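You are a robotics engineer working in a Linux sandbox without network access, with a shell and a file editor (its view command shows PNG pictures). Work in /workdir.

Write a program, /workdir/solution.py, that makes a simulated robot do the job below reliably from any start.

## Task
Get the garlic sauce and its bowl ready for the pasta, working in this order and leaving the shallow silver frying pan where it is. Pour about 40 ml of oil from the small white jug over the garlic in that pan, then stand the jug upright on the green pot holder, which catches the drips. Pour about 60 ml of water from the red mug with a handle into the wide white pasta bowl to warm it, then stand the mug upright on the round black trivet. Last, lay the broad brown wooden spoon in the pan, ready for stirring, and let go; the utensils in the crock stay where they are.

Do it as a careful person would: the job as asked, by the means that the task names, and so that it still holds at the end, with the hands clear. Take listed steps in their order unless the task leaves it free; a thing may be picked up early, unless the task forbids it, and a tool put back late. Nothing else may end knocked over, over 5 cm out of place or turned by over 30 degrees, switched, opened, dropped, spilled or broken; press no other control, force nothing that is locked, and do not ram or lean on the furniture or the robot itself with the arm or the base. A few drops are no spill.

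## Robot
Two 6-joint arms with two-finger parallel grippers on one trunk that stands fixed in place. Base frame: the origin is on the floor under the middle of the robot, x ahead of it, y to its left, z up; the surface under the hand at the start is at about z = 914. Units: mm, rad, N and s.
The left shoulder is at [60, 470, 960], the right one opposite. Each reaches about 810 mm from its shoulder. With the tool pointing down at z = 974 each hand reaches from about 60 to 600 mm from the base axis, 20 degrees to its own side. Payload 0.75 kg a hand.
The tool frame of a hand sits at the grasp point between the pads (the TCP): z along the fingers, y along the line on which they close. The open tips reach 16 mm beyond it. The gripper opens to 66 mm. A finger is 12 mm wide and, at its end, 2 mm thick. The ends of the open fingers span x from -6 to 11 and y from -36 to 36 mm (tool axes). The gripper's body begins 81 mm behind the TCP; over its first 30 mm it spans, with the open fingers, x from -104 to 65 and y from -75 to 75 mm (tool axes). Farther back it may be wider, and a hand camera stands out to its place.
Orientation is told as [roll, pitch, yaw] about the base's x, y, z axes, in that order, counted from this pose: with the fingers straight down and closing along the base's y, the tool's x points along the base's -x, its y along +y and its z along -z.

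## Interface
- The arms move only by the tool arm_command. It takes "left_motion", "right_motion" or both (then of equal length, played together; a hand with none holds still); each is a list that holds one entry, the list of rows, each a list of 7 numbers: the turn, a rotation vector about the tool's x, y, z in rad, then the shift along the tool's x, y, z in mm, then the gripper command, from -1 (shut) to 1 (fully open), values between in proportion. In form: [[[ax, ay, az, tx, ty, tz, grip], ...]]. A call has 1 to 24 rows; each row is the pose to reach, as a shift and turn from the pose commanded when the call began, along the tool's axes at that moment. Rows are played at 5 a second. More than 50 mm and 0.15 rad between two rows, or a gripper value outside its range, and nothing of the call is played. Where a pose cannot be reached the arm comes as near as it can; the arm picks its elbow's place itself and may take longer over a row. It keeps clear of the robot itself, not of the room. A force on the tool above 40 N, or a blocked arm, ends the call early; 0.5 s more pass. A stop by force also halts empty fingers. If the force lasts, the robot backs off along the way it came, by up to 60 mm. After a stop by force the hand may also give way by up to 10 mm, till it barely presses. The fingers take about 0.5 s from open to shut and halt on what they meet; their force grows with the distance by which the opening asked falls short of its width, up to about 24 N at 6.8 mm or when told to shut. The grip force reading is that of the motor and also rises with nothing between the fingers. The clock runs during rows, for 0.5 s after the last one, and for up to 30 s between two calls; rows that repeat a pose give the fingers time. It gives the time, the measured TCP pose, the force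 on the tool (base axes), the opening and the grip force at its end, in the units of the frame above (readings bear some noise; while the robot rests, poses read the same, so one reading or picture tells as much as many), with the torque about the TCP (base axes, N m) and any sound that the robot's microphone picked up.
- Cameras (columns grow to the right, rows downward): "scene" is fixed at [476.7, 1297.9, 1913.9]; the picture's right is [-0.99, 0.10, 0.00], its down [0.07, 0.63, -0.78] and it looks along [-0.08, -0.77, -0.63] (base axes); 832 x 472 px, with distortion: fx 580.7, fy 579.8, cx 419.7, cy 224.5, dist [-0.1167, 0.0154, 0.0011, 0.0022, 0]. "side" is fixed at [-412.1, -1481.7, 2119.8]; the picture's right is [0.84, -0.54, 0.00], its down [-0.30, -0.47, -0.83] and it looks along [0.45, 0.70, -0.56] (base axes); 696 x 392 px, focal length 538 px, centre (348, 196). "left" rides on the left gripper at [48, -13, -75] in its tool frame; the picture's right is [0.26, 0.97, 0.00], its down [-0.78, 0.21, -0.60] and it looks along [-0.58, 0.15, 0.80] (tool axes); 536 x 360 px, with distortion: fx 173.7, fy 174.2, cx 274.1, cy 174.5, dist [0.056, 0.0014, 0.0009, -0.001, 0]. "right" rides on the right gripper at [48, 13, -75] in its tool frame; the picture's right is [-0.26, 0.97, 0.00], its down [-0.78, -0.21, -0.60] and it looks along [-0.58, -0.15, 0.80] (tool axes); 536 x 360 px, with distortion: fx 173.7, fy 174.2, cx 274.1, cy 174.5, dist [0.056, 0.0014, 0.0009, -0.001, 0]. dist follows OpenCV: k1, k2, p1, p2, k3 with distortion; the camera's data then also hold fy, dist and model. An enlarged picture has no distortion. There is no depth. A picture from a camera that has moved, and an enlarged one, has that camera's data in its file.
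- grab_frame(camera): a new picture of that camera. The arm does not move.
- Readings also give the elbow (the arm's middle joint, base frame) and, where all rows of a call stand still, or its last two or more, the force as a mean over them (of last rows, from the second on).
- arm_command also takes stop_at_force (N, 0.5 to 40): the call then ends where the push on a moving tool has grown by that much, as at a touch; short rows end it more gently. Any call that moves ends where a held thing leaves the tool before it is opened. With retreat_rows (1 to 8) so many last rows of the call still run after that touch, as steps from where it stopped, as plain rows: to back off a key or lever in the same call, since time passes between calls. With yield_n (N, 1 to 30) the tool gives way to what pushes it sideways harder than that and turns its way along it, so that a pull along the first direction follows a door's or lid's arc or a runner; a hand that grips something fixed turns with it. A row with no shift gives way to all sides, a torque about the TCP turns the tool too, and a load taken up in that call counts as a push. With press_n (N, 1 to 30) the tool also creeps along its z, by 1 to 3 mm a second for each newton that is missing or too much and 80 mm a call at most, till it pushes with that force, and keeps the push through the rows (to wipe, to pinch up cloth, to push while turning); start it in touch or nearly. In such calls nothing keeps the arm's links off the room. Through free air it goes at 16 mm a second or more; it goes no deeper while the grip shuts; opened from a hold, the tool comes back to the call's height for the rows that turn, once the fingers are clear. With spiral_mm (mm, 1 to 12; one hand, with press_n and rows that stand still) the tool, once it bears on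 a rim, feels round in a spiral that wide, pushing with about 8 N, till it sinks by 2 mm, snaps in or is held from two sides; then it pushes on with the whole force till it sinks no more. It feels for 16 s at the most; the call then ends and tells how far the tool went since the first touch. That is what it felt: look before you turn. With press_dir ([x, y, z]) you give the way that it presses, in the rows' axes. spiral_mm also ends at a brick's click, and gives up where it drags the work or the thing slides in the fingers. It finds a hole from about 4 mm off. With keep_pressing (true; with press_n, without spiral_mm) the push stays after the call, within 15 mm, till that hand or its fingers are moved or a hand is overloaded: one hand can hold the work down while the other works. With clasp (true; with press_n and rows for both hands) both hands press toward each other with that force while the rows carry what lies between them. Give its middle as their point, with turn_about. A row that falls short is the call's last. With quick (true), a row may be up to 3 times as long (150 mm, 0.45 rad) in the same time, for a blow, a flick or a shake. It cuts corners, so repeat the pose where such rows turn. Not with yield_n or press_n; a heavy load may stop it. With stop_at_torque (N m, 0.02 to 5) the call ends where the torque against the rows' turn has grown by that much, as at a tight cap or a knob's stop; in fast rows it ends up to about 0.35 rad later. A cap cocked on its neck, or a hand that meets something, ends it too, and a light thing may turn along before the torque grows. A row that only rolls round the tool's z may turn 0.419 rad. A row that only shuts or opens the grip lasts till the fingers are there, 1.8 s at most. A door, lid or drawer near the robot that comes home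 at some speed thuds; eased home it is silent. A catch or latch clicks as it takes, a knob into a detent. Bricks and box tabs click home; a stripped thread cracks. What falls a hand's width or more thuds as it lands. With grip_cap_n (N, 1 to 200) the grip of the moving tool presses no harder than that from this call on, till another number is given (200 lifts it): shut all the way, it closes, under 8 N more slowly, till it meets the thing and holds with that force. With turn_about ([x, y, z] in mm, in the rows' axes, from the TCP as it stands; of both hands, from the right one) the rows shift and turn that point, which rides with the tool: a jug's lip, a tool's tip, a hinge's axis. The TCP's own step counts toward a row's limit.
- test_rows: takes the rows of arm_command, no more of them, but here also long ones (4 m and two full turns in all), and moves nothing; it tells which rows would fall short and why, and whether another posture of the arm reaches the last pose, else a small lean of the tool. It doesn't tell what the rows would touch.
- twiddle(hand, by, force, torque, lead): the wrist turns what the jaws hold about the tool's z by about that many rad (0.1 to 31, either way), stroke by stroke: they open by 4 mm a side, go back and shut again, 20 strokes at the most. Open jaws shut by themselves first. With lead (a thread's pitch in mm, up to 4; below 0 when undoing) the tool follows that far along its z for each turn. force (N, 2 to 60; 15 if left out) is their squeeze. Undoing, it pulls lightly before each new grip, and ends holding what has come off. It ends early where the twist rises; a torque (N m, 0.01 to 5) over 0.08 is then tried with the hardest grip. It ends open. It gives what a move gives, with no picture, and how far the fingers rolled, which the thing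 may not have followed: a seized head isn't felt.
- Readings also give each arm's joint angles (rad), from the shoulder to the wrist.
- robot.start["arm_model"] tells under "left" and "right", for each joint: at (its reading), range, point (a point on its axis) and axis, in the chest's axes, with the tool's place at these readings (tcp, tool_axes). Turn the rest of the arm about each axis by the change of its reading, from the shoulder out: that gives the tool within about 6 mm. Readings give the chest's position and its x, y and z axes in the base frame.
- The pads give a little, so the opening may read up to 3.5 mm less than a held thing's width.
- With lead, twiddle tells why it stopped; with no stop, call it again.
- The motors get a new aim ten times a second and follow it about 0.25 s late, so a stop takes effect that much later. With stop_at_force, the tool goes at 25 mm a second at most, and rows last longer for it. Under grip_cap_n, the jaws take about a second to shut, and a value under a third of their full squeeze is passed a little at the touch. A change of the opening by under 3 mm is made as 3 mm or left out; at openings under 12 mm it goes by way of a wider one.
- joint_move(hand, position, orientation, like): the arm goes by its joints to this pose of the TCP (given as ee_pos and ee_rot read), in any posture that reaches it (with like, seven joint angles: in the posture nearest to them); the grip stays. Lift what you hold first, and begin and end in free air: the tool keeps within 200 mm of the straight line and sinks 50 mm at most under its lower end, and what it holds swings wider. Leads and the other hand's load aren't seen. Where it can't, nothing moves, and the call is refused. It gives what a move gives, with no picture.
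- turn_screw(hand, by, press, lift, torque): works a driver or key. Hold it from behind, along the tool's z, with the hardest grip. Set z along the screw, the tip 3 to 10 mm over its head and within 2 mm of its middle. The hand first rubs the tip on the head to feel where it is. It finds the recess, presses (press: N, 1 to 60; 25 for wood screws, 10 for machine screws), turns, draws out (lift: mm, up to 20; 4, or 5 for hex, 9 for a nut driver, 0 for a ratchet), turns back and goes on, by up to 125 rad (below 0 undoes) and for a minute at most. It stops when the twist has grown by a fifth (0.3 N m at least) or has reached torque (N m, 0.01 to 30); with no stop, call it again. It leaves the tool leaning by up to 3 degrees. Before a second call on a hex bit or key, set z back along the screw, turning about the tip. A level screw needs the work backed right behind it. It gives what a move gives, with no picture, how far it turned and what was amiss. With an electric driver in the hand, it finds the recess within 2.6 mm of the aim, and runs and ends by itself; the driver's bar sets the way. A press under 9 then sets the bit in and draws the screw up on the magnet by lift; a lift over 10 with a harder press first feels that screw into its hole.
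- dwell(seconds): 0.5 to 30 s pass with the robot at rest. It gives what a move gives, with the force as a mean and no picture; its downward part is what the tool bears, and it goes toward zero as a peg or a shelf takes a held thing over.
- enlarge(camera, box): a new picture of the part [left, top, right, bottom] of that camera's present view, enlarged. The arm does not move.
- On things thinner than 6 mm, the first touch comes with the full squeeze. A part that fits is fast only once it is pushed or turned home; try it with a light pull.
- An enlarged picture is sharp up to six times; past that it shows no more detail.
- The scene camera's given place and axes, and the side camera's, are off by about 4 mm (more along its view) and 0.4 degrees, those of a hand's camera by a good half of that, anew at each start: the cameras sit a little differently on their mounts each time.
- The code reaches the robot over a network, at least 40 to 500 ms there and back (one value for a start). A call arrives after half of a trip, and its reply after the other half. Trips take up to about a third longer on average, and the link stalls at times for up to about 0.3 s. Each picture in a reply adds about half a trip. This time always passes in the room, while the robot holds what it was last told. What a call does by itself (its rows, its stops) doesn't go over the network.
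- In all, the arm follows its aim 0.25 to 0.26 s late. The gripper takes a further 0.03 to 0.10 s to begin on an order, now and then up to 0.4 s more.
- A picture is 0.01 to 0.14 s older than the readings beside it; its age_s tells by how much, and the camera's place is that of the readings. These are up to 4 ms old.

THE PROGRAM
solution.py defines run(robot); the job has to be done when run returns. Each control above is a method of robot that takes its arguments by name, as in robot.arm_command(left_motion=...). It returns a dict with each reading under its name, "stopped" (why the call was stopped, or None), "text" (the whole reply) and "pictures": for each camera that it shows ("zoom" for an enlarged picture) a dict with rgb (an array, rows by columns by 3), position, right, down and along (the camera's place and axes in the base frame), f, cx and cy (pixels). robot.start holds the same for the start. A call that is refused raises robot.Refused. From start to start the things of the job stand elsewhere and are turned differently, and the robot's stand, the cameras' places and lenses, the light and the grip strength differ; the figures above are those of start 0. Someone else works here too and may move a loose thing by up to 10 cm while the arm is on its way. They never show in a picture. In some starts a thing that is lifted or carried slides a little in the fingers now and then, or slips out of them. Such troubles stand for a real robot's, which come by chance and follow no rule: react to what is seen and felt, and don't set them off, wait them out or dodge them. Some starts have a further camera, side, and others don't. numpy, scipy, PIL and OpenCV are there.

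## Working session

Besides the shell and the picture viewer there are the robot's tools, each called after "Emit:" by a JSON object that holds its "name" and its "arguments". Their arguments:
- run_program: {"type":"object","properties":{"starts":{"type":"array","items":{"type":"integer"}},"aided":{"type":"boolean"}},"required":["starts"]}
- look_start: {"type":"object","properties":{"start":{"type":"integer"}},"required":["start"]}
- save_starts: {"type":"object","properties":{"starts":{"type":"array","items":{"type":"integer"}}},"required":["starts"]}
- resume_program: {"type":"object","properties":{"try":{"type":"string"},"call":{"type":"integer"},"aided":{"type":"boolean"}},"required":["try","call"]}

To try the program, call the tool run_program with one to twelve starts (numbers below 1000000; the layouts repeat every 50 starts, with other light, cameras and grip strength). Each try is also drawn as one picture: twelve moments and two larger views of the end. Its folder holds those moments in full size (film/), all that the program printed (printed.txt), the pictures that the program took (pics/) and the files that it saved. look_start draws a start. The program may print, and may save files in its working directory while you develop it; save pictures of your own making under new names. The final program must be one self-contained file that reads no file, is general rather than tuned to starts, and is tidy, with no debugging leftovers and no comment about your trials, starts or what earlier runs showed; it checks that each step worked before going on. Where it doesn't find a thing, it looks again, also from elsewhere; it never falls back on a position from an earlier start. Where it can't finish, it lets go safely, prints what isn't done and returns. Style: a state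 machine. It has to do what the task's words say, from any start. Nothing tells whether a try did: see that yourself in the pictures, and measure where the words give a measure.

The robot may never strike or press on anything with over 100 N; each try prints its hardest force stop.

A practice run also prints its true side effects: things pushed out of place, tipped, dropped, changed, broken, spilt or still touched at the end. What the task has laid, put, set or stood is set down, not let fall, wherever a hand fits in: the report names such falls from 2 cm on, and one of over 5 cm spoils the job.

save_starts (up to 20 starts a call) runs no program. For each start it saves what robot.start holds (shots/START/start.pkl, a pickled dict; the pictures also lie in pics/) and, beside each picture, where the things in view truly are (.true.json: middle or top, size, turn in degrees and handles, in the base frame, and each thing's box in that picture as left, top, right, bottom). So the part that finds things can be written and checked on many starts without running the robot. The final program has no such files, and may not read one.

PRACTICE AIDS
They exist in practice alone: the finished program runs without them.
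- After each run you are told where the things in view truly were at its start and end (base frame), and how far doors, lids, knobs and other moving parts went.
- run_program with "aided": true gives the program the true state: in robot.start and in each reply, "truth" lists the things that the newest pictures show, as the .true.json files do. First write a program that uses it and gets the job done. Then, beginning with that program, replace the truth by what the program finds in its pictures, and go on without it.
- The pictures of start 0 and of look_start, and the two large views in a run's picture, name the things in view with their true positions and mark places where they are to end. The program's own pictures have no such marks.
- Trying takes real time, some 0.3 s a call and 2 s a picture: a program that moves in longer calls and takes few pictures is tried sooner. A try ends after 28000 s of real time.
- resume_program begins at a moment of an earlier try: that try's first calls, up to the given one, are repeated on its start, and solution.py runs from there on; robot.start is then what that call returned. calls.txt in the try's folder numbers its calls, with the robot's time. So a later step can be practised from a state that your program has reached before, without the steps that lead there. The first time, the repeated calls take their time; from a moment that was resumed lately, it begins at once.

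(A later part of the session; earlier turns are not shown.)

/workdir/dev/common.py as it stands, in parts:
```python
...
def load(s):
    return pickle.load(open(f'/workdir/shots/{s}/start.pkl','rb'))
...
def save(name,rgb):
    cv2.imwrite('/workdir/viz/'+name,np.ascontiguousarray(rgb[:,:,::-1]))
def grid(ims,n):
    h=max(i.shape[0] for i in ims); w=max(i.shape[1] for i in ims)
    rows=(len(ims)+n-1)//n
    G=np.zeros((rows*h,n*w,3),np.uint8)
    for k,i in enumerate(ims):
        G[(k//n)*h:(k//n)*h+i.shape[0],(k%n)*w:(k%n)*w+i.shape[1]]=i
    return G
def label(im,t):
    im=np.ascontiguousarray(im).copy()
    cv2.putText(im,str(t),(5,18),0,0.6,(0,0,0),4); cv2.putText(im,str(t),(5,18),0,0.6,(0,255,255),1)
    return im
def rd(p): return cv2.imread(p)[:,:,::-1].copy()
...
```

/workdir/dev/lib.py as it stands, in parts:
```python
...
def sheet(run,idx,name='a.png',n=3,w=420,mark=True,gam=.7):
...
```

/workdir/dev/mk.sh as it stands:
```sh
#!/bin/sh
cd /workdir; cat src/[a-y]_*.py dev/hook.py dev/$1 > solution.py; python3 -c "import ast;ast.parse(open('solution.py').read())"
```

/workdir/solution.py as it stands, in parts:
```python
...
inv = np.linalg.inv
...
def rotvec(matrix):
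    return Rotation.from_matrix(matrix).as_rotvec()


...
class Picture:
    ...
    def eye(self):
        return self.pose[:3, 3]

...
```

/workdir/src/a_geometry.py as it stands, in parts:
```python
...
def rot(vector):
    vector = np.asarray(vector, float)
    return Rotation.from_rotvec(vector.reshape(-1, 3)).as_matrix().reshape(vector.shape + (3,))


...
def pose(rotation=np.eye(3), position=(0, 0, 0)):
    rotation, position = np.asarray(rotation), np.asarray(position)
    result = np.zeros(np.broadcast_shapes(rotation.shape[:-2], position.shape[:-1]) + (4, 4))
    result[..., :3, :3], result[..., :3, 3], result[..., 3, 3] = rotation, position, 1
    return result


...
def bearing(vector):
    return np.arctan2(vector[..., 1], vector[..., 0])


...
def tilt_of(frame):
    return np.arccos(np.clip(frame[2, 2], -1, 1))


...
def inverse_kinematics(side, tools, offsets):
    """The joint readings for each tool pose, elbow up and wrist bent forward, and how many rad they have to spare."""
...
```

View /workdir/runs/017_start9/film.png

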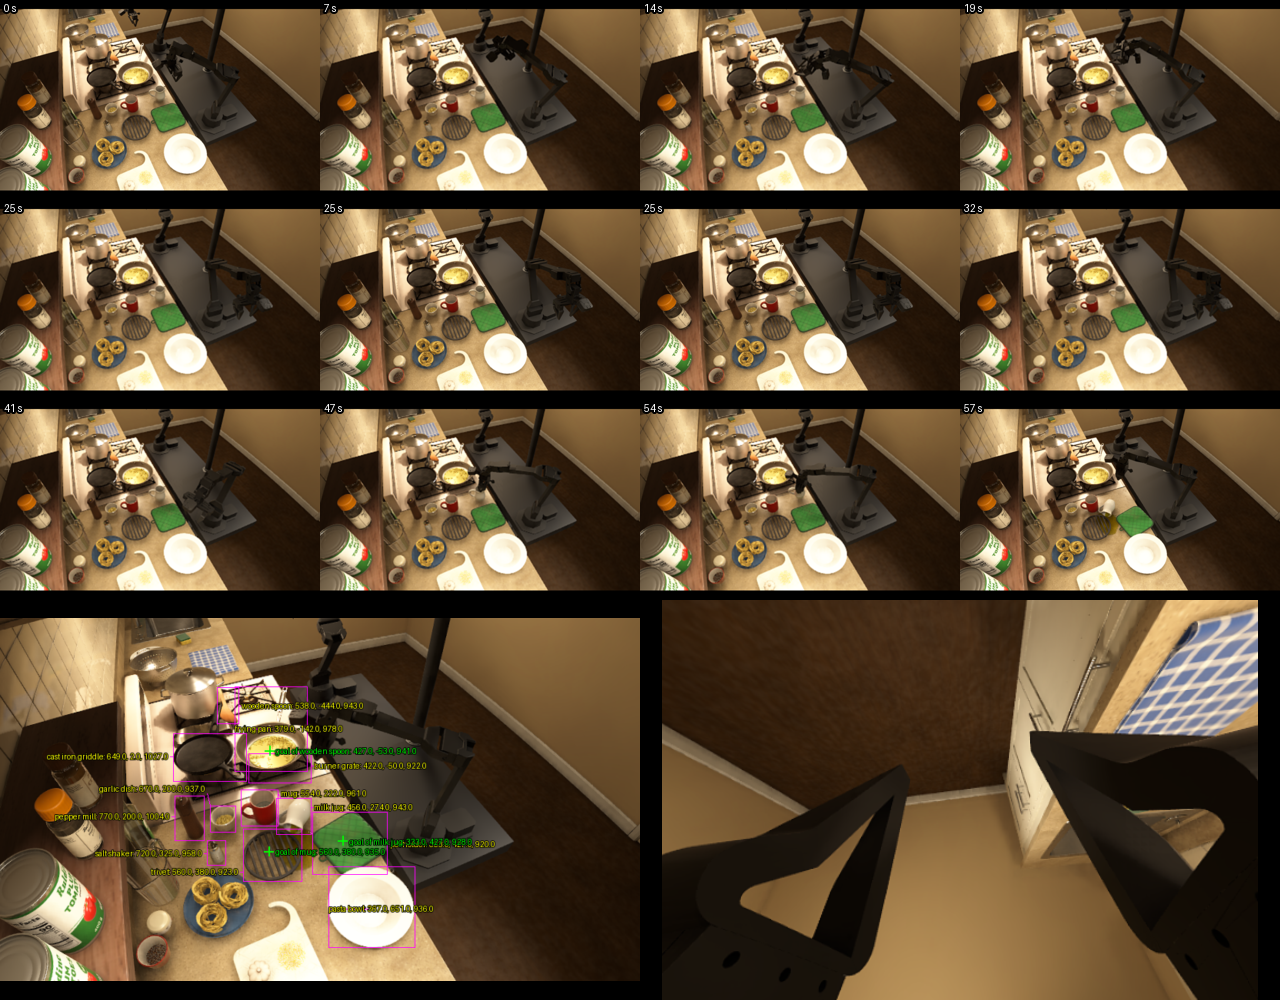

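```bash
cd /workdir && export OMP_NUM_THREADS=1; cat > dev/t11.py <<'E'
from lib import *
import sys
d=sorted(glob.glob('/workdir/runs/'+sys.argv[1]+'*'))[-1]; M=pickle.load(open(d+'/moves.pkl','rb'))
for m in M[int(sys.argv[2]):]:
    r=m['read']; print(m['control'],r['t'],r['left_ee_pos'],r['left_contact_force'],r['left_finger_gap'],r['left_grip_force'],r['stopped'], np.round(r['left_joint angles'],2))
m=M[-1]
B=m['before']['left']
for row in m['args']['left_motion'][0]:
    T=B@pose(rot(row[:3]),row[3:6]); V=T@m['load']['left'][1]
    print(T[:3,3],V[:3,3],np.degrees([tilt_of(V),bearing(V[:3,0])]),inverse_kinematics('left',T,np.zeros(6))[0])
E
python3 dev/t11.py 017 -5; ls runs/017_start9 runs/017_start9/film
```

```text
arm_command 47.2 [342.3, 241.5, 1050.2] [0.3, 0.6, 6.0] 31.9 0.0 None [ 0.72 -0.19  0.    1.84 -0.08  1.17  0.1 ]
arm_command 49.4 [355.0, 229.7, 999.2] [0.0, 0.3, 5.7] 31.9 0.0 None [ 0.72 -0.1   0.    1.92 -0.08  1.01  0.1 ]
arm_command 52.0 [355.2, 230.3, 997.7] [-0.5, 0.1, 8.4] 4.9 23.1 None [ 0.72 -0.1   0.    1.93 -0.09  1.01  0.1 ]
arm_command 53.6 [355.4, 229.3, 1017.1] [3.5, -0.8, -12.3] 4.9 23.6 None [ 0.72 -0.11  0.    1.87 -0.09  1.08  0.1 ]
arm_command 56.6 [353.2, 226.1, 1130.0] [4.0, -4.0, 6.0] 0.0 17.9 stopped in row 9 (left hand): the held thing left the tool; the commanded pose is now the measured one [ 0.75 -0.12  0.    1.51 -0.1   1.43  0.1 ]
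[ 353.42  228.13 1052.2 ] [340.44 207.12 967.27] [  4.81 -22.11] [ 0.74 -0.17  1.83 -0.12  1.11  0.13]
[ 352.17  227.87 1065.81] [338.85 206.62 981.  ] [  4.62 -22.2 ] [ 0.74 -0.17  1.79 -0.11  1.15  0.12]
[ 351.77  228.5  1079.56] [338.5  207.22 994.75] [  4.63 -22.06] [ 0.74 -0.18  1.75 -0.11  1.2   0.11]
[ 351.35  229.12 1093.31] [ 338.13  207.81 1008.5 ] [  4.63 -21.93] [ 0.74 -0.18  1.7  -0.11  1.25  0.11]
[ 351.49  229.19 1105.04] [ 337.98  208.15 1020.2 ] [  4.38 -21.8 ] [ 0.74 -0.17  1.66 -0.11  1.29  0.11]
[ 353.6   227.42 1110.42] [ 338.76  207.6  1025.52] [  3.44 -21.69] [ 0.74 -0.15  1.61 -0.1   1.34  0.11]
[ 354.19  227.03 1121.7 ] [ 338.98  207.52 1036.79] [  3.2  -21.56] [ 0.74 -0.13  1.56 -0.1   1.38  0.1 ]
[ 354.05  227.28 1135.45] [ 338.87  207.71 1050.55] [  3.19 -21.43] [ 0.74 -0.13  1.5  -0.1   1.43  0.1 ]
[ 354.63  216.17 1135.45] [ 338.25  197.8  1050.5 ] [  3.2  -24.99] [ 0.76 -0.1   1.48 -0.09  1.43  0.05]
[ 355.    205.11 1135.4 ] [ 337.46  188.06 1050.41] [  3.19 -28.55] [ 0.77 -0.08  1.45 -0.07  1.43  0.  ]
[ 355.34  193.92 1135.38] [ 336.74  178.24 1050.35] [  3.19 -32.11] [ 0.78 -0.05  1.42 -0.06  1.43 -0.05]
[ 355.59  182.68 1135.35] [ 336.02  168.43 1050.29] [  3.19 -35.66] [ 0.79 -0.02  1.39 -0.04  1.44 -0.1 ]
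[ 355.73  171.38 1135.33] [ 335.29  158.61 1050.23] [  3.19 -39.22] [ 0.8   0.    1.35 -0.03  1.45 -0.15]
[ 355.78  160.04 1135.3 ] [ 334.55  148.8  1050.18] [  3.19 -42.76] [ 0.81  0.03  1.32 -0.01  1.45 -0.2 ]
[ 355.71  148.65 1135.28] [ 333.81  138.99 1050.14] [  3.19 -46.31] [ 0.83  0.06  1.28  0.    1.46 -0.25]
[ 355.54  137.22 1135.26] [ 333.07  129.18 1050.1 ] [  3.19 -49.84] [ 0.84  0.1   1.23  0.02  1.48 -0.3 ]
[ 355.26  125.76 1135.24] [ 332.31  119.37 1050.07] [  3.19 -53.38] [ 0.85  0.13  1.19  0.03  1.49 -0.35]
[ 354.86  114.28 1135.22] [ 331.54  109.56 1050.04] [  3.19 -56.91] [ 0.86  0.17  1.14  0.05  1.51 -0.4 ]
[ 354.35  102.77 1135.21] [ 330.76   99.74 1050.03] [  3.19 -60.43] [ 0.87  0.21  1.09  0.06  1.53 -0.45]
[ 353.71   91.26 1135.21] [ 329.97   89.91 1050.02] [  3.18 -63.95] [ 0.88  0.25  1.03  0.08  1.55 -0.49]
[ 352.96   79.73 1135.2 ] [ 329.15   80.07 1050.03] [  3.17 -67.46] [ 0.89  0.29  0.96  0.09  1.58 -0.54]
[ 352.07   68.2  1135.21] [ 328.31   70.21 1050.04] [  3.16 -70.95] [ 0.9   0.34  0.89  0.1   1.61 -0.59]
[ 347.88   74.3  1140.56] [ 326.36   73.89 1054.78] [  4.89 -71.02] [ 0.9   0.27  0.98  0.1   1.55 -0.59]
[ 348.11   73.85 1128.72] [ 326.6    73.52 1042.93] [  4.89 -71.16] [ 0.9   0.26  1.04  0.1   1.51 -0.6 ]
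runs/017_start9:
calls.txt
film
film.png
log.pkl
moves.pkl
notes.txt
pics
printed.txt
solution.py

runs/017_start9/film:
00_0s.png
01_7s.png
02_14s.png
03_19s.png
04_25s.png
05_25s.png
06_25s.png
07_32s.png
08_41s.png
09_47s.png
10_54s.png
11_57s.png
```

```bash
cd /workdir && export OMP_NUM_THREADS=1; ls runs; cat > dev/t12.py <<'E'
from lib import *
sheet('017*',[13,14,15],n=3,w=520)
a=rd('/workdir/viz/a.png'); b=rd('/workdir/runs/017_start9/film/11_57s.png'); c=rd('/workdir/runs/017_start9/film/10_54s.png'); print(b.shape)
k=lambda b: cv2.resize(b[120:380,230:540],None,fx=2.5,fy=2.5,interpolation=cv2.INTER_CUBIC)
save('a.png',grid([a,np.hstack([k(c),k(b)])],1))
E
python3 dev/t12.py
```

```text
003_start0
004_start1
005_start8
006_start8
007_start1
007_start17
008_start17
008_start3
009_start17
009_start3
010_start52
010_start55
010_start56
010_start59
010_start60
010_start71
010_start73
010_start74
010_start80
010_start83
011_start1
012_start1
013_start1
013_start9
014_start1
014_start14
014_start9
015_start14
015_start15
015_start22
015_start8
016_start22
016_start8
016_start9
017_start9
(400, 640, 3)
```

View /workdir/viz/a.png

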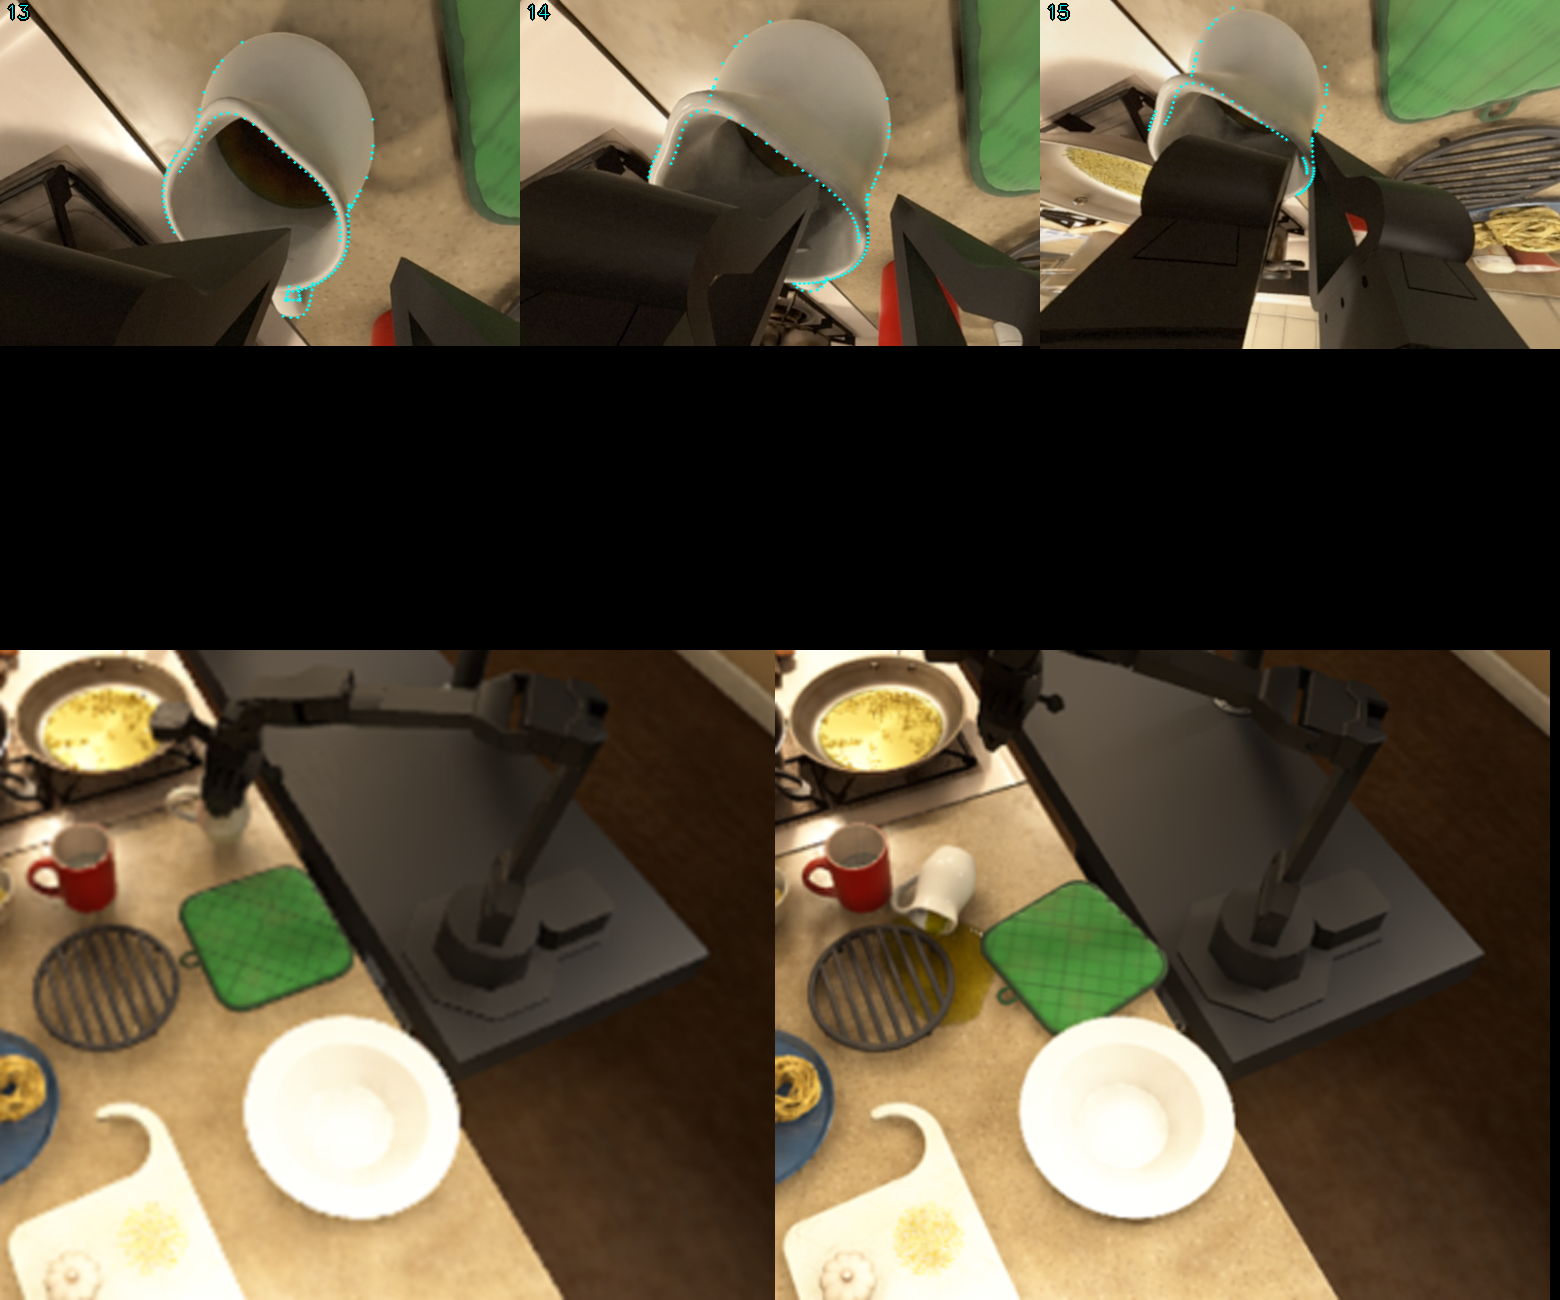

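```bash
cd /workdir && export OMP_NUM_THREADS=1; cat > dev/t13.py <<'E'
from lib import *
M=pickle.load(open('/workdir/runs/017_start9/moves.pkl','rb'))
rows=M[-1]['args']['left_motion'][0]
open('/workdir/solution.py','w').write('''ROWS=%r
def run(robot):
    r=robot.arm_command(left_motion=[ROWS]); print(r['text'][:700])
'''%(rows,))
E
python3 dev/t13.py; cat runs/014_start14/notes.txt 2>/dev/null | tail -12; cat runs/014_start14/printed.txt | tail -12; tail -8 runs/014_start14/calls.txt
```

```text
   in hand support 0.38 [ 0.09 -2.87 -0.01  4.3   1.54  0.12] spread [0.95 0.85 1.14 0.76 0.75 0.72] tilt 3.0 gap 4.6 #14
   in hand support 0.43 [ 1.04 -0.55  0.42 -0.23 -1.14  1.83] spread [0.4  0.61 0.99 0.53 0.24 0.51] tilt 4.1 gap 4.2 #15
Traceback (most recent call last):
  File "solution.py", line 1252, in run
    try: run2(robot)
         ~~~~^^^^^^^
  File "solution.py", line 1274, in run2
    a.go(shifted(a.tool,50*Z),mm=8); c.feel(a); up=shifted(leg.place,90*Z); a.go(up@G,mm=8)
                                                                            ~~~~^^^^^^^^^^^
  File "solution.py", line 772, in go
    raise Trouble(f"the {self.side} arm was stopped: {stopped}")
<run_path>.Trouble: the left arm was stopped: stopped in row 7 (left hand): the held thing left the tool; the commanded pose is now the measured one
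34 59.2 s arm_command
35 60.4 s arm_command
36 60.6 s enlarge
37 63.0 s arm_command
38 63.4 s enlarge
39 65.8 s arm_command
40 66.0 s enlarge
41 69.3 s arm_command
```

Emit:
{"name": "resume_program", "arguments": {"try": "017_start9", "call": 32, "aided": true}}

```text
start 9: the program ran to its end; ended at 57 s after 1 calls; force stops 0; side effects: milk jug tipped; spilled 59 ml or g; milk jug was dropped, not set down; something was spilt; picture: runs/018_start9/film.png
truly, at the start (base frame, mm): milk jug middle [353.0, 206.0, 964.0], turned -22.0 degrees; frying pan middle [379.0, -142.0, 978.0], turned -118.0 degrees; pot holder middle [360.0, 380.0, 920.0], turned -90.0 degrees; mug middle [554.0, 222.0, 961.0], turned -3.0 degrees; pasta bowl middle [367.0, 651.0, 936.0], turned 163.0 degrees; trivet middle [560.0, 380.0, 923.0], turned -90.0 degrees; wooden spoon middle [538.0, -444.0, 943.0], turned -90.0 degrees; burner grate middle [422.0, -488.0, 922.0], turned -90.0 degrees; front right burner knob middle [253.0, -469.0, 838.0], turned to 0.0 degrees (shut 0.0, open 165.0); back right burner knob middle [253.0, -569.0, 838.0], turned to 0.0 degrees (shut 0.0, open 165.0); stock pot lid middle [649.0, -488.0, 1094.0], turned 0.0 degrees; oven knob middle [253.0, -267.0, 838.0], turned to 0.0 degrees (shut 0.0, open 265.0); stock pot middle [649.0, -488.0, 1003.0], turned 0.0 degrees; burner grate middle [646.0, -488.0, 922.0], turned 90.0 degrees; back left burner knob middle [253.0, 35.0, 838.0], turned to 0.0 degrees (shut 0.0, open 165.0); spoon rest middle [661.0, -298.0, 930.0], turned -1.0 degrees
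truly, at the end (base frame, mm): milk jug middle [458.0, 268.0, 944.0], turned -33.0 degrees; frying pan middle [379.0, -142.0, 978.0], turned -118.0 degrees; pot holder middle [360.0, 382.0, 920.0], turned -91.0 degrees; mug middle [554.0, 222.0, 961.0], turned -3.0 degrees; pasta bowl middle [367.0, 651.0, 936.0], turned 163.0 degrees; trivet middle [560.0, 380.0, 923.0], turned -90.0 degrees; wooden spoon middle [538.0, -444.0, 943.0], turned -90.0 degrees; burner grate middle [422.0, -50.0, 922.0], turned -90.0 degrees; back left burner knob middle [253.0, 35.0, 838.0], turned to 0.0 degrees (shut 0.0, open 165.0); garlic dish middle [670.0, 200.0, 937.0], turned -90.0 degrees; back right burner knob middle [253.0, -569.0, 838.0], turned to 0.0 degrees (shut 0.0, open 165.0); salt shaker middle [720.0, 325.0, 958.0], turned -90.0 degrees; cast iron griddle middle [649.0, 2.0, 1027.0], turned 120.0 degrees; front left burner knob middle [253.0, -65.0, 838.0], turned to 0.0 degrees (shut 0.0, open 165.0); pepper mill middle [770.0, 200.0, 1004.0], turned -90.0 degrees; top drawer middle [552.0, 421.0, 785.0], slid to 0.0 (shut 0.0, open 575.0)
truly, parts that move: front right burner knob turns from 0 (shut) to 165 (open) degrees: 0 at the start, 0 to 0 on the way, 0 at the end; back right burner knob turns from 0 (shut) to 165 (open) degrees: 0 at the start, 0 to 0 on the way, 0 at the end; oven knob turns from 0 (shut) to 265 (open) degrees: 0 at the start, 0 to 0 on the way, 0 at the end; back left burner knob turns from 0 (shut) to 165 (open) degrees: 0 at the start, 0 to 0 on the way, 0 at the end; top drawer slides from 0 (shut) to 575 (open) mm: 0 at the start, 0 to 0 on the way, 0 at the end; front left burner knob turns from 0 (shut) to 165 (open) degrees: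 0 at the start, 0 to 0 on the way, 0 at the end
t: 56.6
left_ee_pos: [353.3, 226.3, 1130.1]
left_ee_rot: [0.073, -0.333, -0.655]
left_contact_force: [3.0, -4.0, 5.9]
left_torque: [0.34, 0.18, 0.04]
left_finger_gap: 0.0
left_grip_force: 17.8
left_joint angles: [0.747, -0.124, 0.0, 1.517, -0.105, 1.426, 0.103]
left_elbow: [76.1, 455.1, 1265.1]
right_ee_pos: [74.8, -684.9, 1186.0]
right_ee_rot: [-0.002, -0.326, -1.499]
right_contact_force: [0.8, -0.9, 0.1]
right_torque: [0.23, 0.02, 0.01]
right_finger_gap: 66.1
right_grip_force: 0.0
right_joint angles: [-1.499, -0.59, 0.0, 1.702, -0.002, 1.705, -0.002]
right_elbow: [52.0, -353.1, 1241.9]
left joints allow a turn about the tool's z of: [3.142, -2.967]
chest position: [0.0, 0.2, 960.0]
chest a
```

```bash
cd /workdir && export OMP_NUM_THREADS=1; cat > dev/t13.py <<'E'
from lib import *
M=pickle.load(open('/workdir/runs/017_start9/moves.pkl','rb'))
rows=M[-1]['args']['left_motion'][0]
T=[np.eye(4)]+[pose(rot(r[:3]),r[3:6]) for r in rows]
st=[inv(a)@b for a,b in zip(T,T[1:])]
rows=[[*rotvec(s[:3,:3]).tolist(),*s[:3,3].tolist(),-1] for s in st]
open('/workdir/solution.py','w').write('''ROWS=%r
def run(robot):
    for row in ROWS[:13]:
        r=robot.arm_command(left_motion=[[row]]); print(r['t'],r['left_ee_pos'],r['left_finger_gap'],r['left_grip_force'],r['left_contact_force'],r['stopped'])
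        robot.grab_frame(camera='left')
        if r['stopped']: break
'''%(rows,))
E
python3 dev/t13.py
```

```text
(no output)
```

Emit:
{"name": "resume_program", "arguments": {"try": "017_start9", "call": 32, "aided": true}}

```text
start 9: the program ran to its end; ended at 60 s after 12 calls; force stops 0; side effects: milk jug tipped; spilled 26 ml or g; something was spilt; picture: runs/019_start9/film.png
truly, at the start (base frame, mm): milk jug middle [353.0, 206.0, 964.0], turned -22.0 degrees; frying pan middle [379.0, -142.0, 978.0], turned -118.0 degrees; pot holder middle [360.0, 380.0, 920.0], turned -90.0 degrees; mug middle [554.0, 222.0, 961.0], turned -3.0 degrees; pasta bowl middle [367.0, 651.0, 936.0], turned 163.0 degrees; trivet middle [560.0, 380.0, 923.0], turned -90.0 degrees; wooden spoon middle [538.0, -444.0, 943.0], turned -90.0 degrees; burner grate middle [422.0, -488.0, 922.0], turned -90.0 degrees; front right burner knob middle [253.0, -469.0, 838.0], turned to 0.0 degrees (shut 0.0, open 165.0); back right burner knob middle [253.0, -569.0, 838.0], turned to 0.0 degrees (shut 0.0, open 165.0); stock pot lid middle [649.0, -488.0, 1094.0], turned 0.0 degrees; oven knob middle [253.0, -267.0, 838.0], turned to 0.0 degrees (shut 0.0, open 265.0); stock pot middle [649.0, -488.0, 1003.0], turned 0.0 degrees; burner grate middle [646.0, -488.0, 922.0], turned 90.0 degrees; back left burner knob middle [253.0, 35.0, 838.0], turned to 0.0 degrees (shut 0.0, open 165.0); spoon rest middle [661.0, -298.0, 930.0], turned -1.0 degrees
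truly, at the end (base frame, mm): milk jug middle [427.0, 279.0, 944.0], turned -23.0 degrees; frying pan middle [379.0, -142.0, 978.0], turned -118.0 degrees; pot holder middle [347.0, 404.0, 920.0], turned -83.0 degrees; mug middle [554.0, 222.0, 961.0], turned -3.0 degrees; pasta bowl middle [367.0, 651.0, 936.0], turned 163.0 degrees; trivet middle [560.0, 380.0, 923.0], turned -90.0 degrees; wooden spoon middle [538.0, -444.0, 943.0], turned -90.0 degrees; burner grate middle [422.0, -50.0, 922.0], turned -90.0 degrees; back left burner knob middle [253.0, 35.0, 838.0], turned to 0.0 degrees (shut 0.0, open 165.0); garlic dish middle [670.0, 200.0, 937.0], turned -90.0 degrees; front left burner knob middle [253.0, -65.0, 838.0], turned to 0.0 degrees (shut 0.0, open 165.0); salt shaker middle [720.0, 325.0, 958.0], turned -90.0 degrees; back right burner knob middle [253.0, -569.0, 838.0], turned to 0.0 degrees (shut 0.0, open 165.0); top drawer middle [552.0, 421.0, 785.0], slid to 0.0 (shut 0.0, open 575.0); cast iron griddle middle [649.0, 2.0, 1027.0], turned 120.0 degrees; pepper mill middle [770.0, 200.0, 1004.0], turned -90.0 degrees
truly, parts that move: front right burner knob turns from 0 (shut) to 165 (open) degrees: 0 at the start, 0 to 0 on the way, 0 at the end; back right burner knob turns from 0 (shut) to 165 (open) degrees: 0 at the start, 0 to 0 on the way, 0 at the end; oven knob turns from 0 (shut) to 265 (open) degrees: 0 at the start, 0 to 0 on the way, 0 at the end; back left burner knob turns from 0 (shut) to 165 (open) degrees: 0 at the start, 0 to 0 on the way, 0 at the end; top drawer slides from 0 (shut) to 575 (open) mm: 0 at the start, 0 to 0 on the way, 0 at the end; front left burner knob turns from 0 (shut) to 165 (open) degrees: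 0 at the start, 0 to 0 on the way, 0 at the end
54.6 [353.8, 228.3, 1031.0] 4.9 23.1 [4.0, -2.1, -11.6] None
55.5 [353.2, 227.7, 1044.6] 4.9 22.8 [3.3, -2.9, -11.7] None
56.5 [354.0, 226.5, 1058.9] 4.9 23.2 [1.9, -2.4, -11.0] None
57.4 [354.3, 226.5, 1072.2] 4.9 22.9 [2.1, -3.0, -11.4] None
58.4 [353.5, 226.3, 1087.2] 6.8 0.0 [1.8, -1.5, -8.5] None
59.5 [354.1, 226.0, 1090.5] 0.0 18.3 [2.2, -4.1, 4.7] stopped in row 1 (left hand): the held thing left the tool; the commanded pose is now the measured one
```

```bash
cd /workdir && export OMP_NUM_THREADS=1; ls runs/019_start9/pics runs/019_start9/film; cat runs/019_start9/calls.txt | tail -14; cat > dev/t12.py <<'E'
from lib import *
f=sorted(glob.glob('/workdir/runs/019_start9/pics/*left.png'))[-4:]
save('a.png',grid([label(rd(x),os.path.basename(x)) for x in f],2))
E
python3 dev/t12.py
```

```text
runs/019_start9/film:
00_54s.png
01_54s.png
02_54s.png
03_60s.png
04_60s.png
05_60s.png
06_60s.png
07_60s.png
08_60s.png
09_60s.png
10_60s.png
11_60s.png

runs/019_start9/pics:
042_left.json
042_left.png
044_left.json
044_left.png
046_left.json
046_left.png
048_left.json
048_left.png
050_left.json
050_left.png
052_left.json
052_left.png
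055_left.json
055_left.png
31 53.6 s arm_command
32 53.7 s grab_frame
33 54.6 s arm_command
34 54.7 s grab_frame
35 55.5 s arm_command
36 55.6 s grab_frame
37 56.5 s arm_command
38 56.6 s grab_frame
39 57.4 s arm_command
40 57.5 s grab_frame
41 58.4 s arm_command
42 58.4 s grab_frame
43 59.5 s arm_command
44 59.6 s grab_frame
```

View /workdir/viz/a.png

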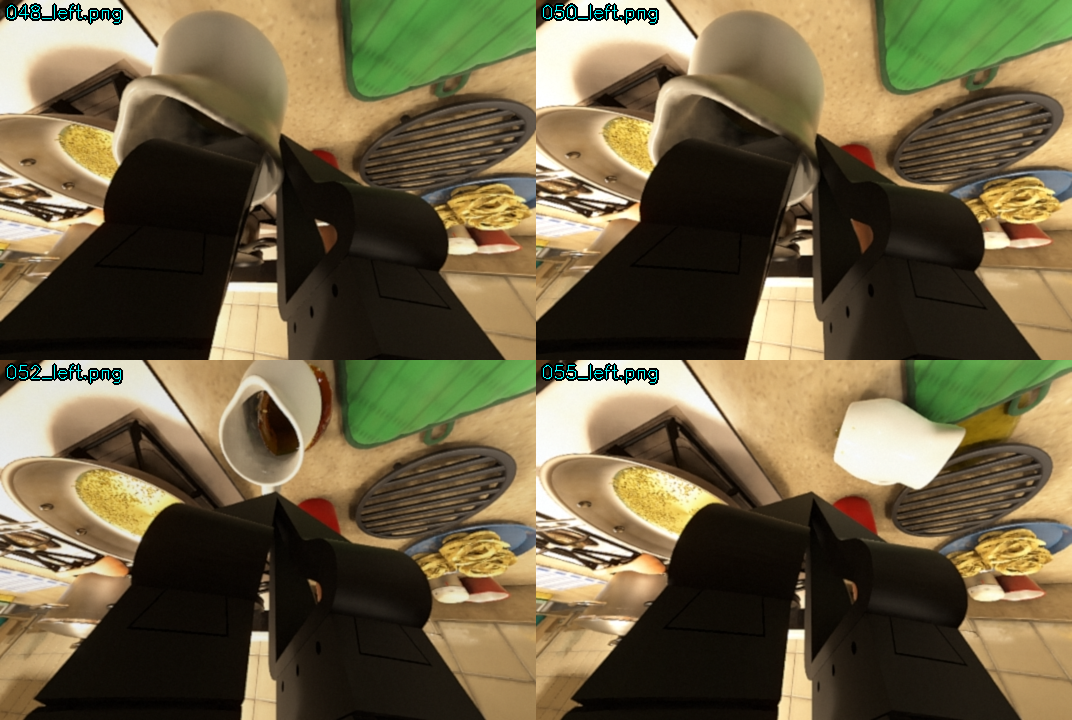

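```bash
cd /workdir && dev/mk.sh e9.py
```

```text
(no output)
```

Emit:
{"name": "run_program", "arguments": {"starts": [8], "aided": true}}

```text
start 8: the program ran to its end; ended at 67 s after 33 calls; force stops 0; side effects: milk jug tipped; pot holder on the floor; spilled 38 ml or g; pot holder was pushed out of place; something was spilt; picture: runs/020_start8/film.png
truly, at the start (base frame, mm): milk jug middle [357.0, 199.0, 964.0], turned 0.0 degrees; frying pan middle [429.0, -142.0, 978.0], turned -118.0 degrees; pot holder middle [390.0, 384.0, 920.0], turned 88.0 degrees; mug middle [564.0, 188.0, 961.0], turned 171.0 degrees; pasta bowl middle [433.0, 637.0, 936.0], turned 12.0 degrees; trivet middle [610.0, 380.0, 923.0], turned -90.0 degrees; wooden spoon middle [588.0, -444.0, 943.0], turned -90.0 degrees; burner grate middle [472.0, -488.0, 922.0], turned -90.0 degrees; front right burner knob middle [303.0, -469.0, 838.0], turned to 0.0 degrees (shut 0.0, open 165.0); back right burner knob middle [303.0, -569.0, 838.0], turned to 0.0 degrees (shut 0.0, open 165.0); oven knob middle [303.0, -267.0, 838.0], turned to 0.0 degrees (shut 0.0, open 265.0); back left burner knob middle [303.0, 35.0, 838.0], turned to 0.0 degrees (shut 0.0, open 165.0); stock pot lid middle [699.0, -488.0, 1094.0], turned 0.0 degrees; burner grate middle [472.0, -50.0, 922.0], turned -90.0 degrees; stock pot middle [699.0, -488.0, 1003.0], turned 0.0 degrees; front left burner knob middle [303.0, -65.0, 838.0], turned to 0.0 degrees (shut 0.0, open 165.0)
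truly, at the end (base frame, mm): milk jug middle [414.0, 280.0, 944.0], turned -23.0 degrees; frying pan middle [429.0, -142.0, 978.0], turned -118.0 degrees; pot holder middle [402.0, 412.0, 942.0], turned 82.0 degrees; mug middle [564.0, 188.0, 961.0], turned 171.0 degrees; pasta bowl middle [433.0, 637.0, 936.0], turned 12.0 degrees; trivet middle [610.0, 380.0, 923.0], turned -90.0 degrees; wooden spoon middle [588.0, -444.0, 943.0], turned -90.0 degrees; back left burner knob middle [303.0, 35.0, 838.0], turned to 0.0 degrees (shut 0.0, open 165.0); burner grate middle [472.0, -50.0, 922.0], turned -90.0 degrees; front left burner knob middle [303.0, -65.0, 838.0], turned to 0.0 degrees (shut 0.0, open 165.0); garlic dish middle [720.0, 200.0, 937.0], turned -90.0 degrees; back right burner knob middle [303.0, -569.0, 838.0], turned to 0.0 degrees (shut 0.0, open 165.0); cast iron griddle middle [699.0, 2.0, 1027.0], turned 120.0 degrees; salt shaker middle [770.0, 325.0, 958.0], turned -90.0 degrees
truly, parts that move: front right burner knob turns from 0 (shut) to 165 (open) degrees: 0 at the start, 0 to 0 on the way, 0 at the end; back right burner knob turns from 0 (shut) to 165 (open) degrees: 0 at the start, 0 to 0 on the way, 0 at the end; oven knob turns from 0 (shut) to 265 (open) degrees: 0 at the start, 0 to 0 on the way, 0 at the end; back left burner knob turns from 0 (shut) to 165 (open) degrees: 0 at the start, 0 to 0 on the way, 0 at the end; front left burner knob turns from 0 (shut) to 165 (open) degrees: 0 at the start, 0 to 0 on the way, 0 at the end
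Traceback (most recent call last):
  File "solution.py", line 1225, in carry
    return arm.follow(frames @ inv(in_tool))
           ~~~~~~~~~~^^^^^^^^^^^^^^^^^^^^^^^
  File "solution.py", line 787, in follow
    self.play(forward_kinematics(self.side, np.array(aims))[0])
    ~~~~~~~~~^^^^^^^^^^^^^^^^^^^^^^^^^^^^^^^^^^^^^^^^^^^^^^^^^^
  File "solution.py", line 767, in play
    raise Trouble(f"the {self.side} arm {stopped}")
<run_path>.Trouble: the left arm stopped in row 6 (left hand): the held thing left the tool; the commanded pose is now the measured one
```

```bash
cd /workdir && export OMP_NUM_THREADS=1; tail -7 runs/020_start8/notes.txt; python3 dev/t11.py 020 -3 | head -12; cat > dev/t14.py <<'E'
from lib import *
for d in sorted(glob.glob('/workdir/runs/01[3-6]*')):
    if not os.path.exists(d+'/moves.pkl'): print(d,'no moves'); continue
    M=pickle.load(open(d+'/moves.pkl','rb'))
    print(d[-11:],[(int(m['read']['left_ee_pos'][2]),m['read']['left_finger_gap'],int(m['read']['left_grip_force'])) for m in M if m['read']['left_finger_gap']<20][:14])
E
python3 dev/t14.py
```

```text
 11 look jug support 0.48 shift [-0.13 -0.69  0.44 -1.3   3.49 -3.14] #11
 14 look jug support 0.44 shift [-0.02 -0.   -0.15 -1.8   0.36  2.16] #12
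 14 miss [ 0.42  0.23 -0.12 -0.86 -0.18  0.86] 
 15 look jug support 0.42 shift [ 0.04  0.09 -0.56  0.62  0.45  1.14] #13
 15 miss [ 0.05  0.12 -0.97 -0.2  -0.86  0.62] 
 16 gap 4.3 
 17 in hand support 0.21 [-1.42  1.6   1.38] tip [28.   46.82 68.75] tilt 2.2 gap 4.3 #14
arm_command 61.9 [356.8, 221.5, 996.8] [-2.4, 1.1, 3.7] 4.3 33.4 None [0.7  0.01 0.   1.78 0.   1.2  0.11]
arm_command 63.8 [357.1, 221.8, 1017.0] [1.5, 0.2, -12.8] 4.3 33.2 None [ 0.7   0.    0.    1.72 -0.    1.26  0.11]
arm_command 67.0 [351.8, 219.5, 1090.7] [0.2, 0.0, 0.9] 0.0 25.4 stopped in row 6 (left hand): the held thing left the tool; the commanded pose is now the measured one [ 0.73 -0.03  0.    1.51 -0.03  1.48  0.13]
[ 353.94  219.75 1052.58] [338.1  195.51 974.54] [ 3.84 -3.17] [ 0.73 -0.05  1.68 -0.04  1.3   0.15]
[ 352.44  219.34 1065.66] [336.16 194.9  987.78] [ 3.92 -3.53] [ 0.73 -0.06  1.64 -0.04  1.35  0.14]
[ 351.69  219.77 1078.78] [ 335.35  195.33 1000.92] [ 3.93 -3.62] [ 0.73 -0.06  1.6  -0.04  1.39  0.14]
[ 351.03  220.3  1091.91] [ 334.65  195.88 1014.04] [ 3.93 -3.71] [ 0.73 -0.06  1.55 -0.04  1.43  0.13]
[ 351.69  219.66 1100.28] [ 334.56  195.92 1022.36] [ 3.27 -3.81] [ 0.73 -0.05  1.51 -0.04  1.48  0.13]
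[ 353.87  217.69 1103.99] [ 335.29  195.25 1026.02] [ 2.07 -3.92] [ 0.73 -0.02  1.46 -0.04  1.52  0.13]
[ 353.58  217.93 1117.1 ] [ 334.99  195.54 1039.12] [ 2.06 -4.01] [ 0.73 -0.01  1.41 -0.04  1.57  0.12]
[ 353.37  218.26 1130.21] [ 334.78  195.94 1052.21] [ 2.03 -4.1 ] [ 0.73 -0.01  1.35 -0.04  1.61  0.12]
[ 360.77  209.31 1130.37] [ 343.07  186.72 1052.24] [ 1.86 -2.33] [ 0.74  0.04  1.3  -0.05  1.62  0.16]
/013_start1 [(1005, 4.6, 33), (1018, 4.6, 33)]
/013_start9 [(1011, 4.6, 23), (1024, 4.2, 22), (1124, 3.8, 22), (1103, 3.8, 23), (1129, 3.8, 22), (1121, 3.8, 23), (1109, 3.8, 22), (1112, 3.8, 22), (1134, 3.8, 22), (1135, 3.8, 22)]
/014_start1 [(1006, 5.0, 32), (1042, 4.2, 33), (1081, 4.2, 33), (1085, 4.2, 32), (1084, 4.2, 33), (1090, 4.2, 33), (1085, 4.2, 32), (1085, 4.2, 32), (1090, 4.2, 33), (1019, 4.2, 32), (1016, 4.2, 32), (1023, 4.2, 33), (1023, 4.2, 32), (1025, 4.2, 32)]
014_start14 [(1011, 4.6, 33), (1053, 4.2, 33), (1099, 0.0, 25)]
/014_start9 [(1008, 4.6, 22), (1043, 4.6, 22), (1080, 4.6, 23), (1090, 4.6, 22), (1089, 4.6, 22), (1092, 4.6, 23), (1090, 4.6, 23), (1090, 4.6, 23), (1093, 4.6, 23), (1027, 3.8, 23), (1026, 3.8, 23), (1026, 3.8, 23), (1026, 3.8, 22), (1027, 3.8, 22)]
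015_start14 [(1003, 5.6, 33), (1049, 5.6, 33), (1089, 5.6, 33), (1077, 5.1, 32), (1077, 5.1, 33), (1090, 5.1, 33), (1075, 5.0, 33), (1075, 5.0, 33), (1090, 5.0, 33), (1076, 5.0, 32), (1076, 5.0, 33), (1090, 5.0, 32), (1007, 5.0, 33), (1014, 5.0, 32)]
015_start15 [(998, 5.2, 31), (1037, 5.2, 31), (1083, 5.2, 32), (1066, 4.9, 32), (1067, 4.9, 31), (1085, 4.9, 31), (1068, 4.9, 31), (1067, 4.9, 32), (1084, 4.5, 31), (1067, 4.5, 31), (1066, 4.5, 32), (1086, 4.5, 32), (1009, 4.5, 31), (1007, 4.5, 32)]
015_start22 [(1000, 5.3, 21), (1037, 5.3, 20), (1084, 5.3, 20), (1082, 5.3, 21), (1082, 5.3, 21), (1086, 5.3, 21), (1084, 5.3, 20), (1084, 5.3, 20), (1085, 5.3, 21), (1083, 5.3, 21), (1084, 5.3, 21), (1085, 5.3, 21), (1012, 5.3, 21), (1007, 5.3, 21)]
/015_start8 [(1002, 4.9, 33), (1035, 4.9, 33), (1084, 4.9, 33), (1081, 4.9, 32), (1081, 4.9, 32), (1086, 5.0, 33), (1082, 5.0, 32), (1082, 5.0, 32), (1085, 5.0, 33), (1081, 4.6, 32), (1081, 4.6, 33), (1086, 4.5, 32), (1023, 4.5, 33), (1012, 4.5, 32)]
016_start22 []
/016_start8 []
/016_start9 []
```

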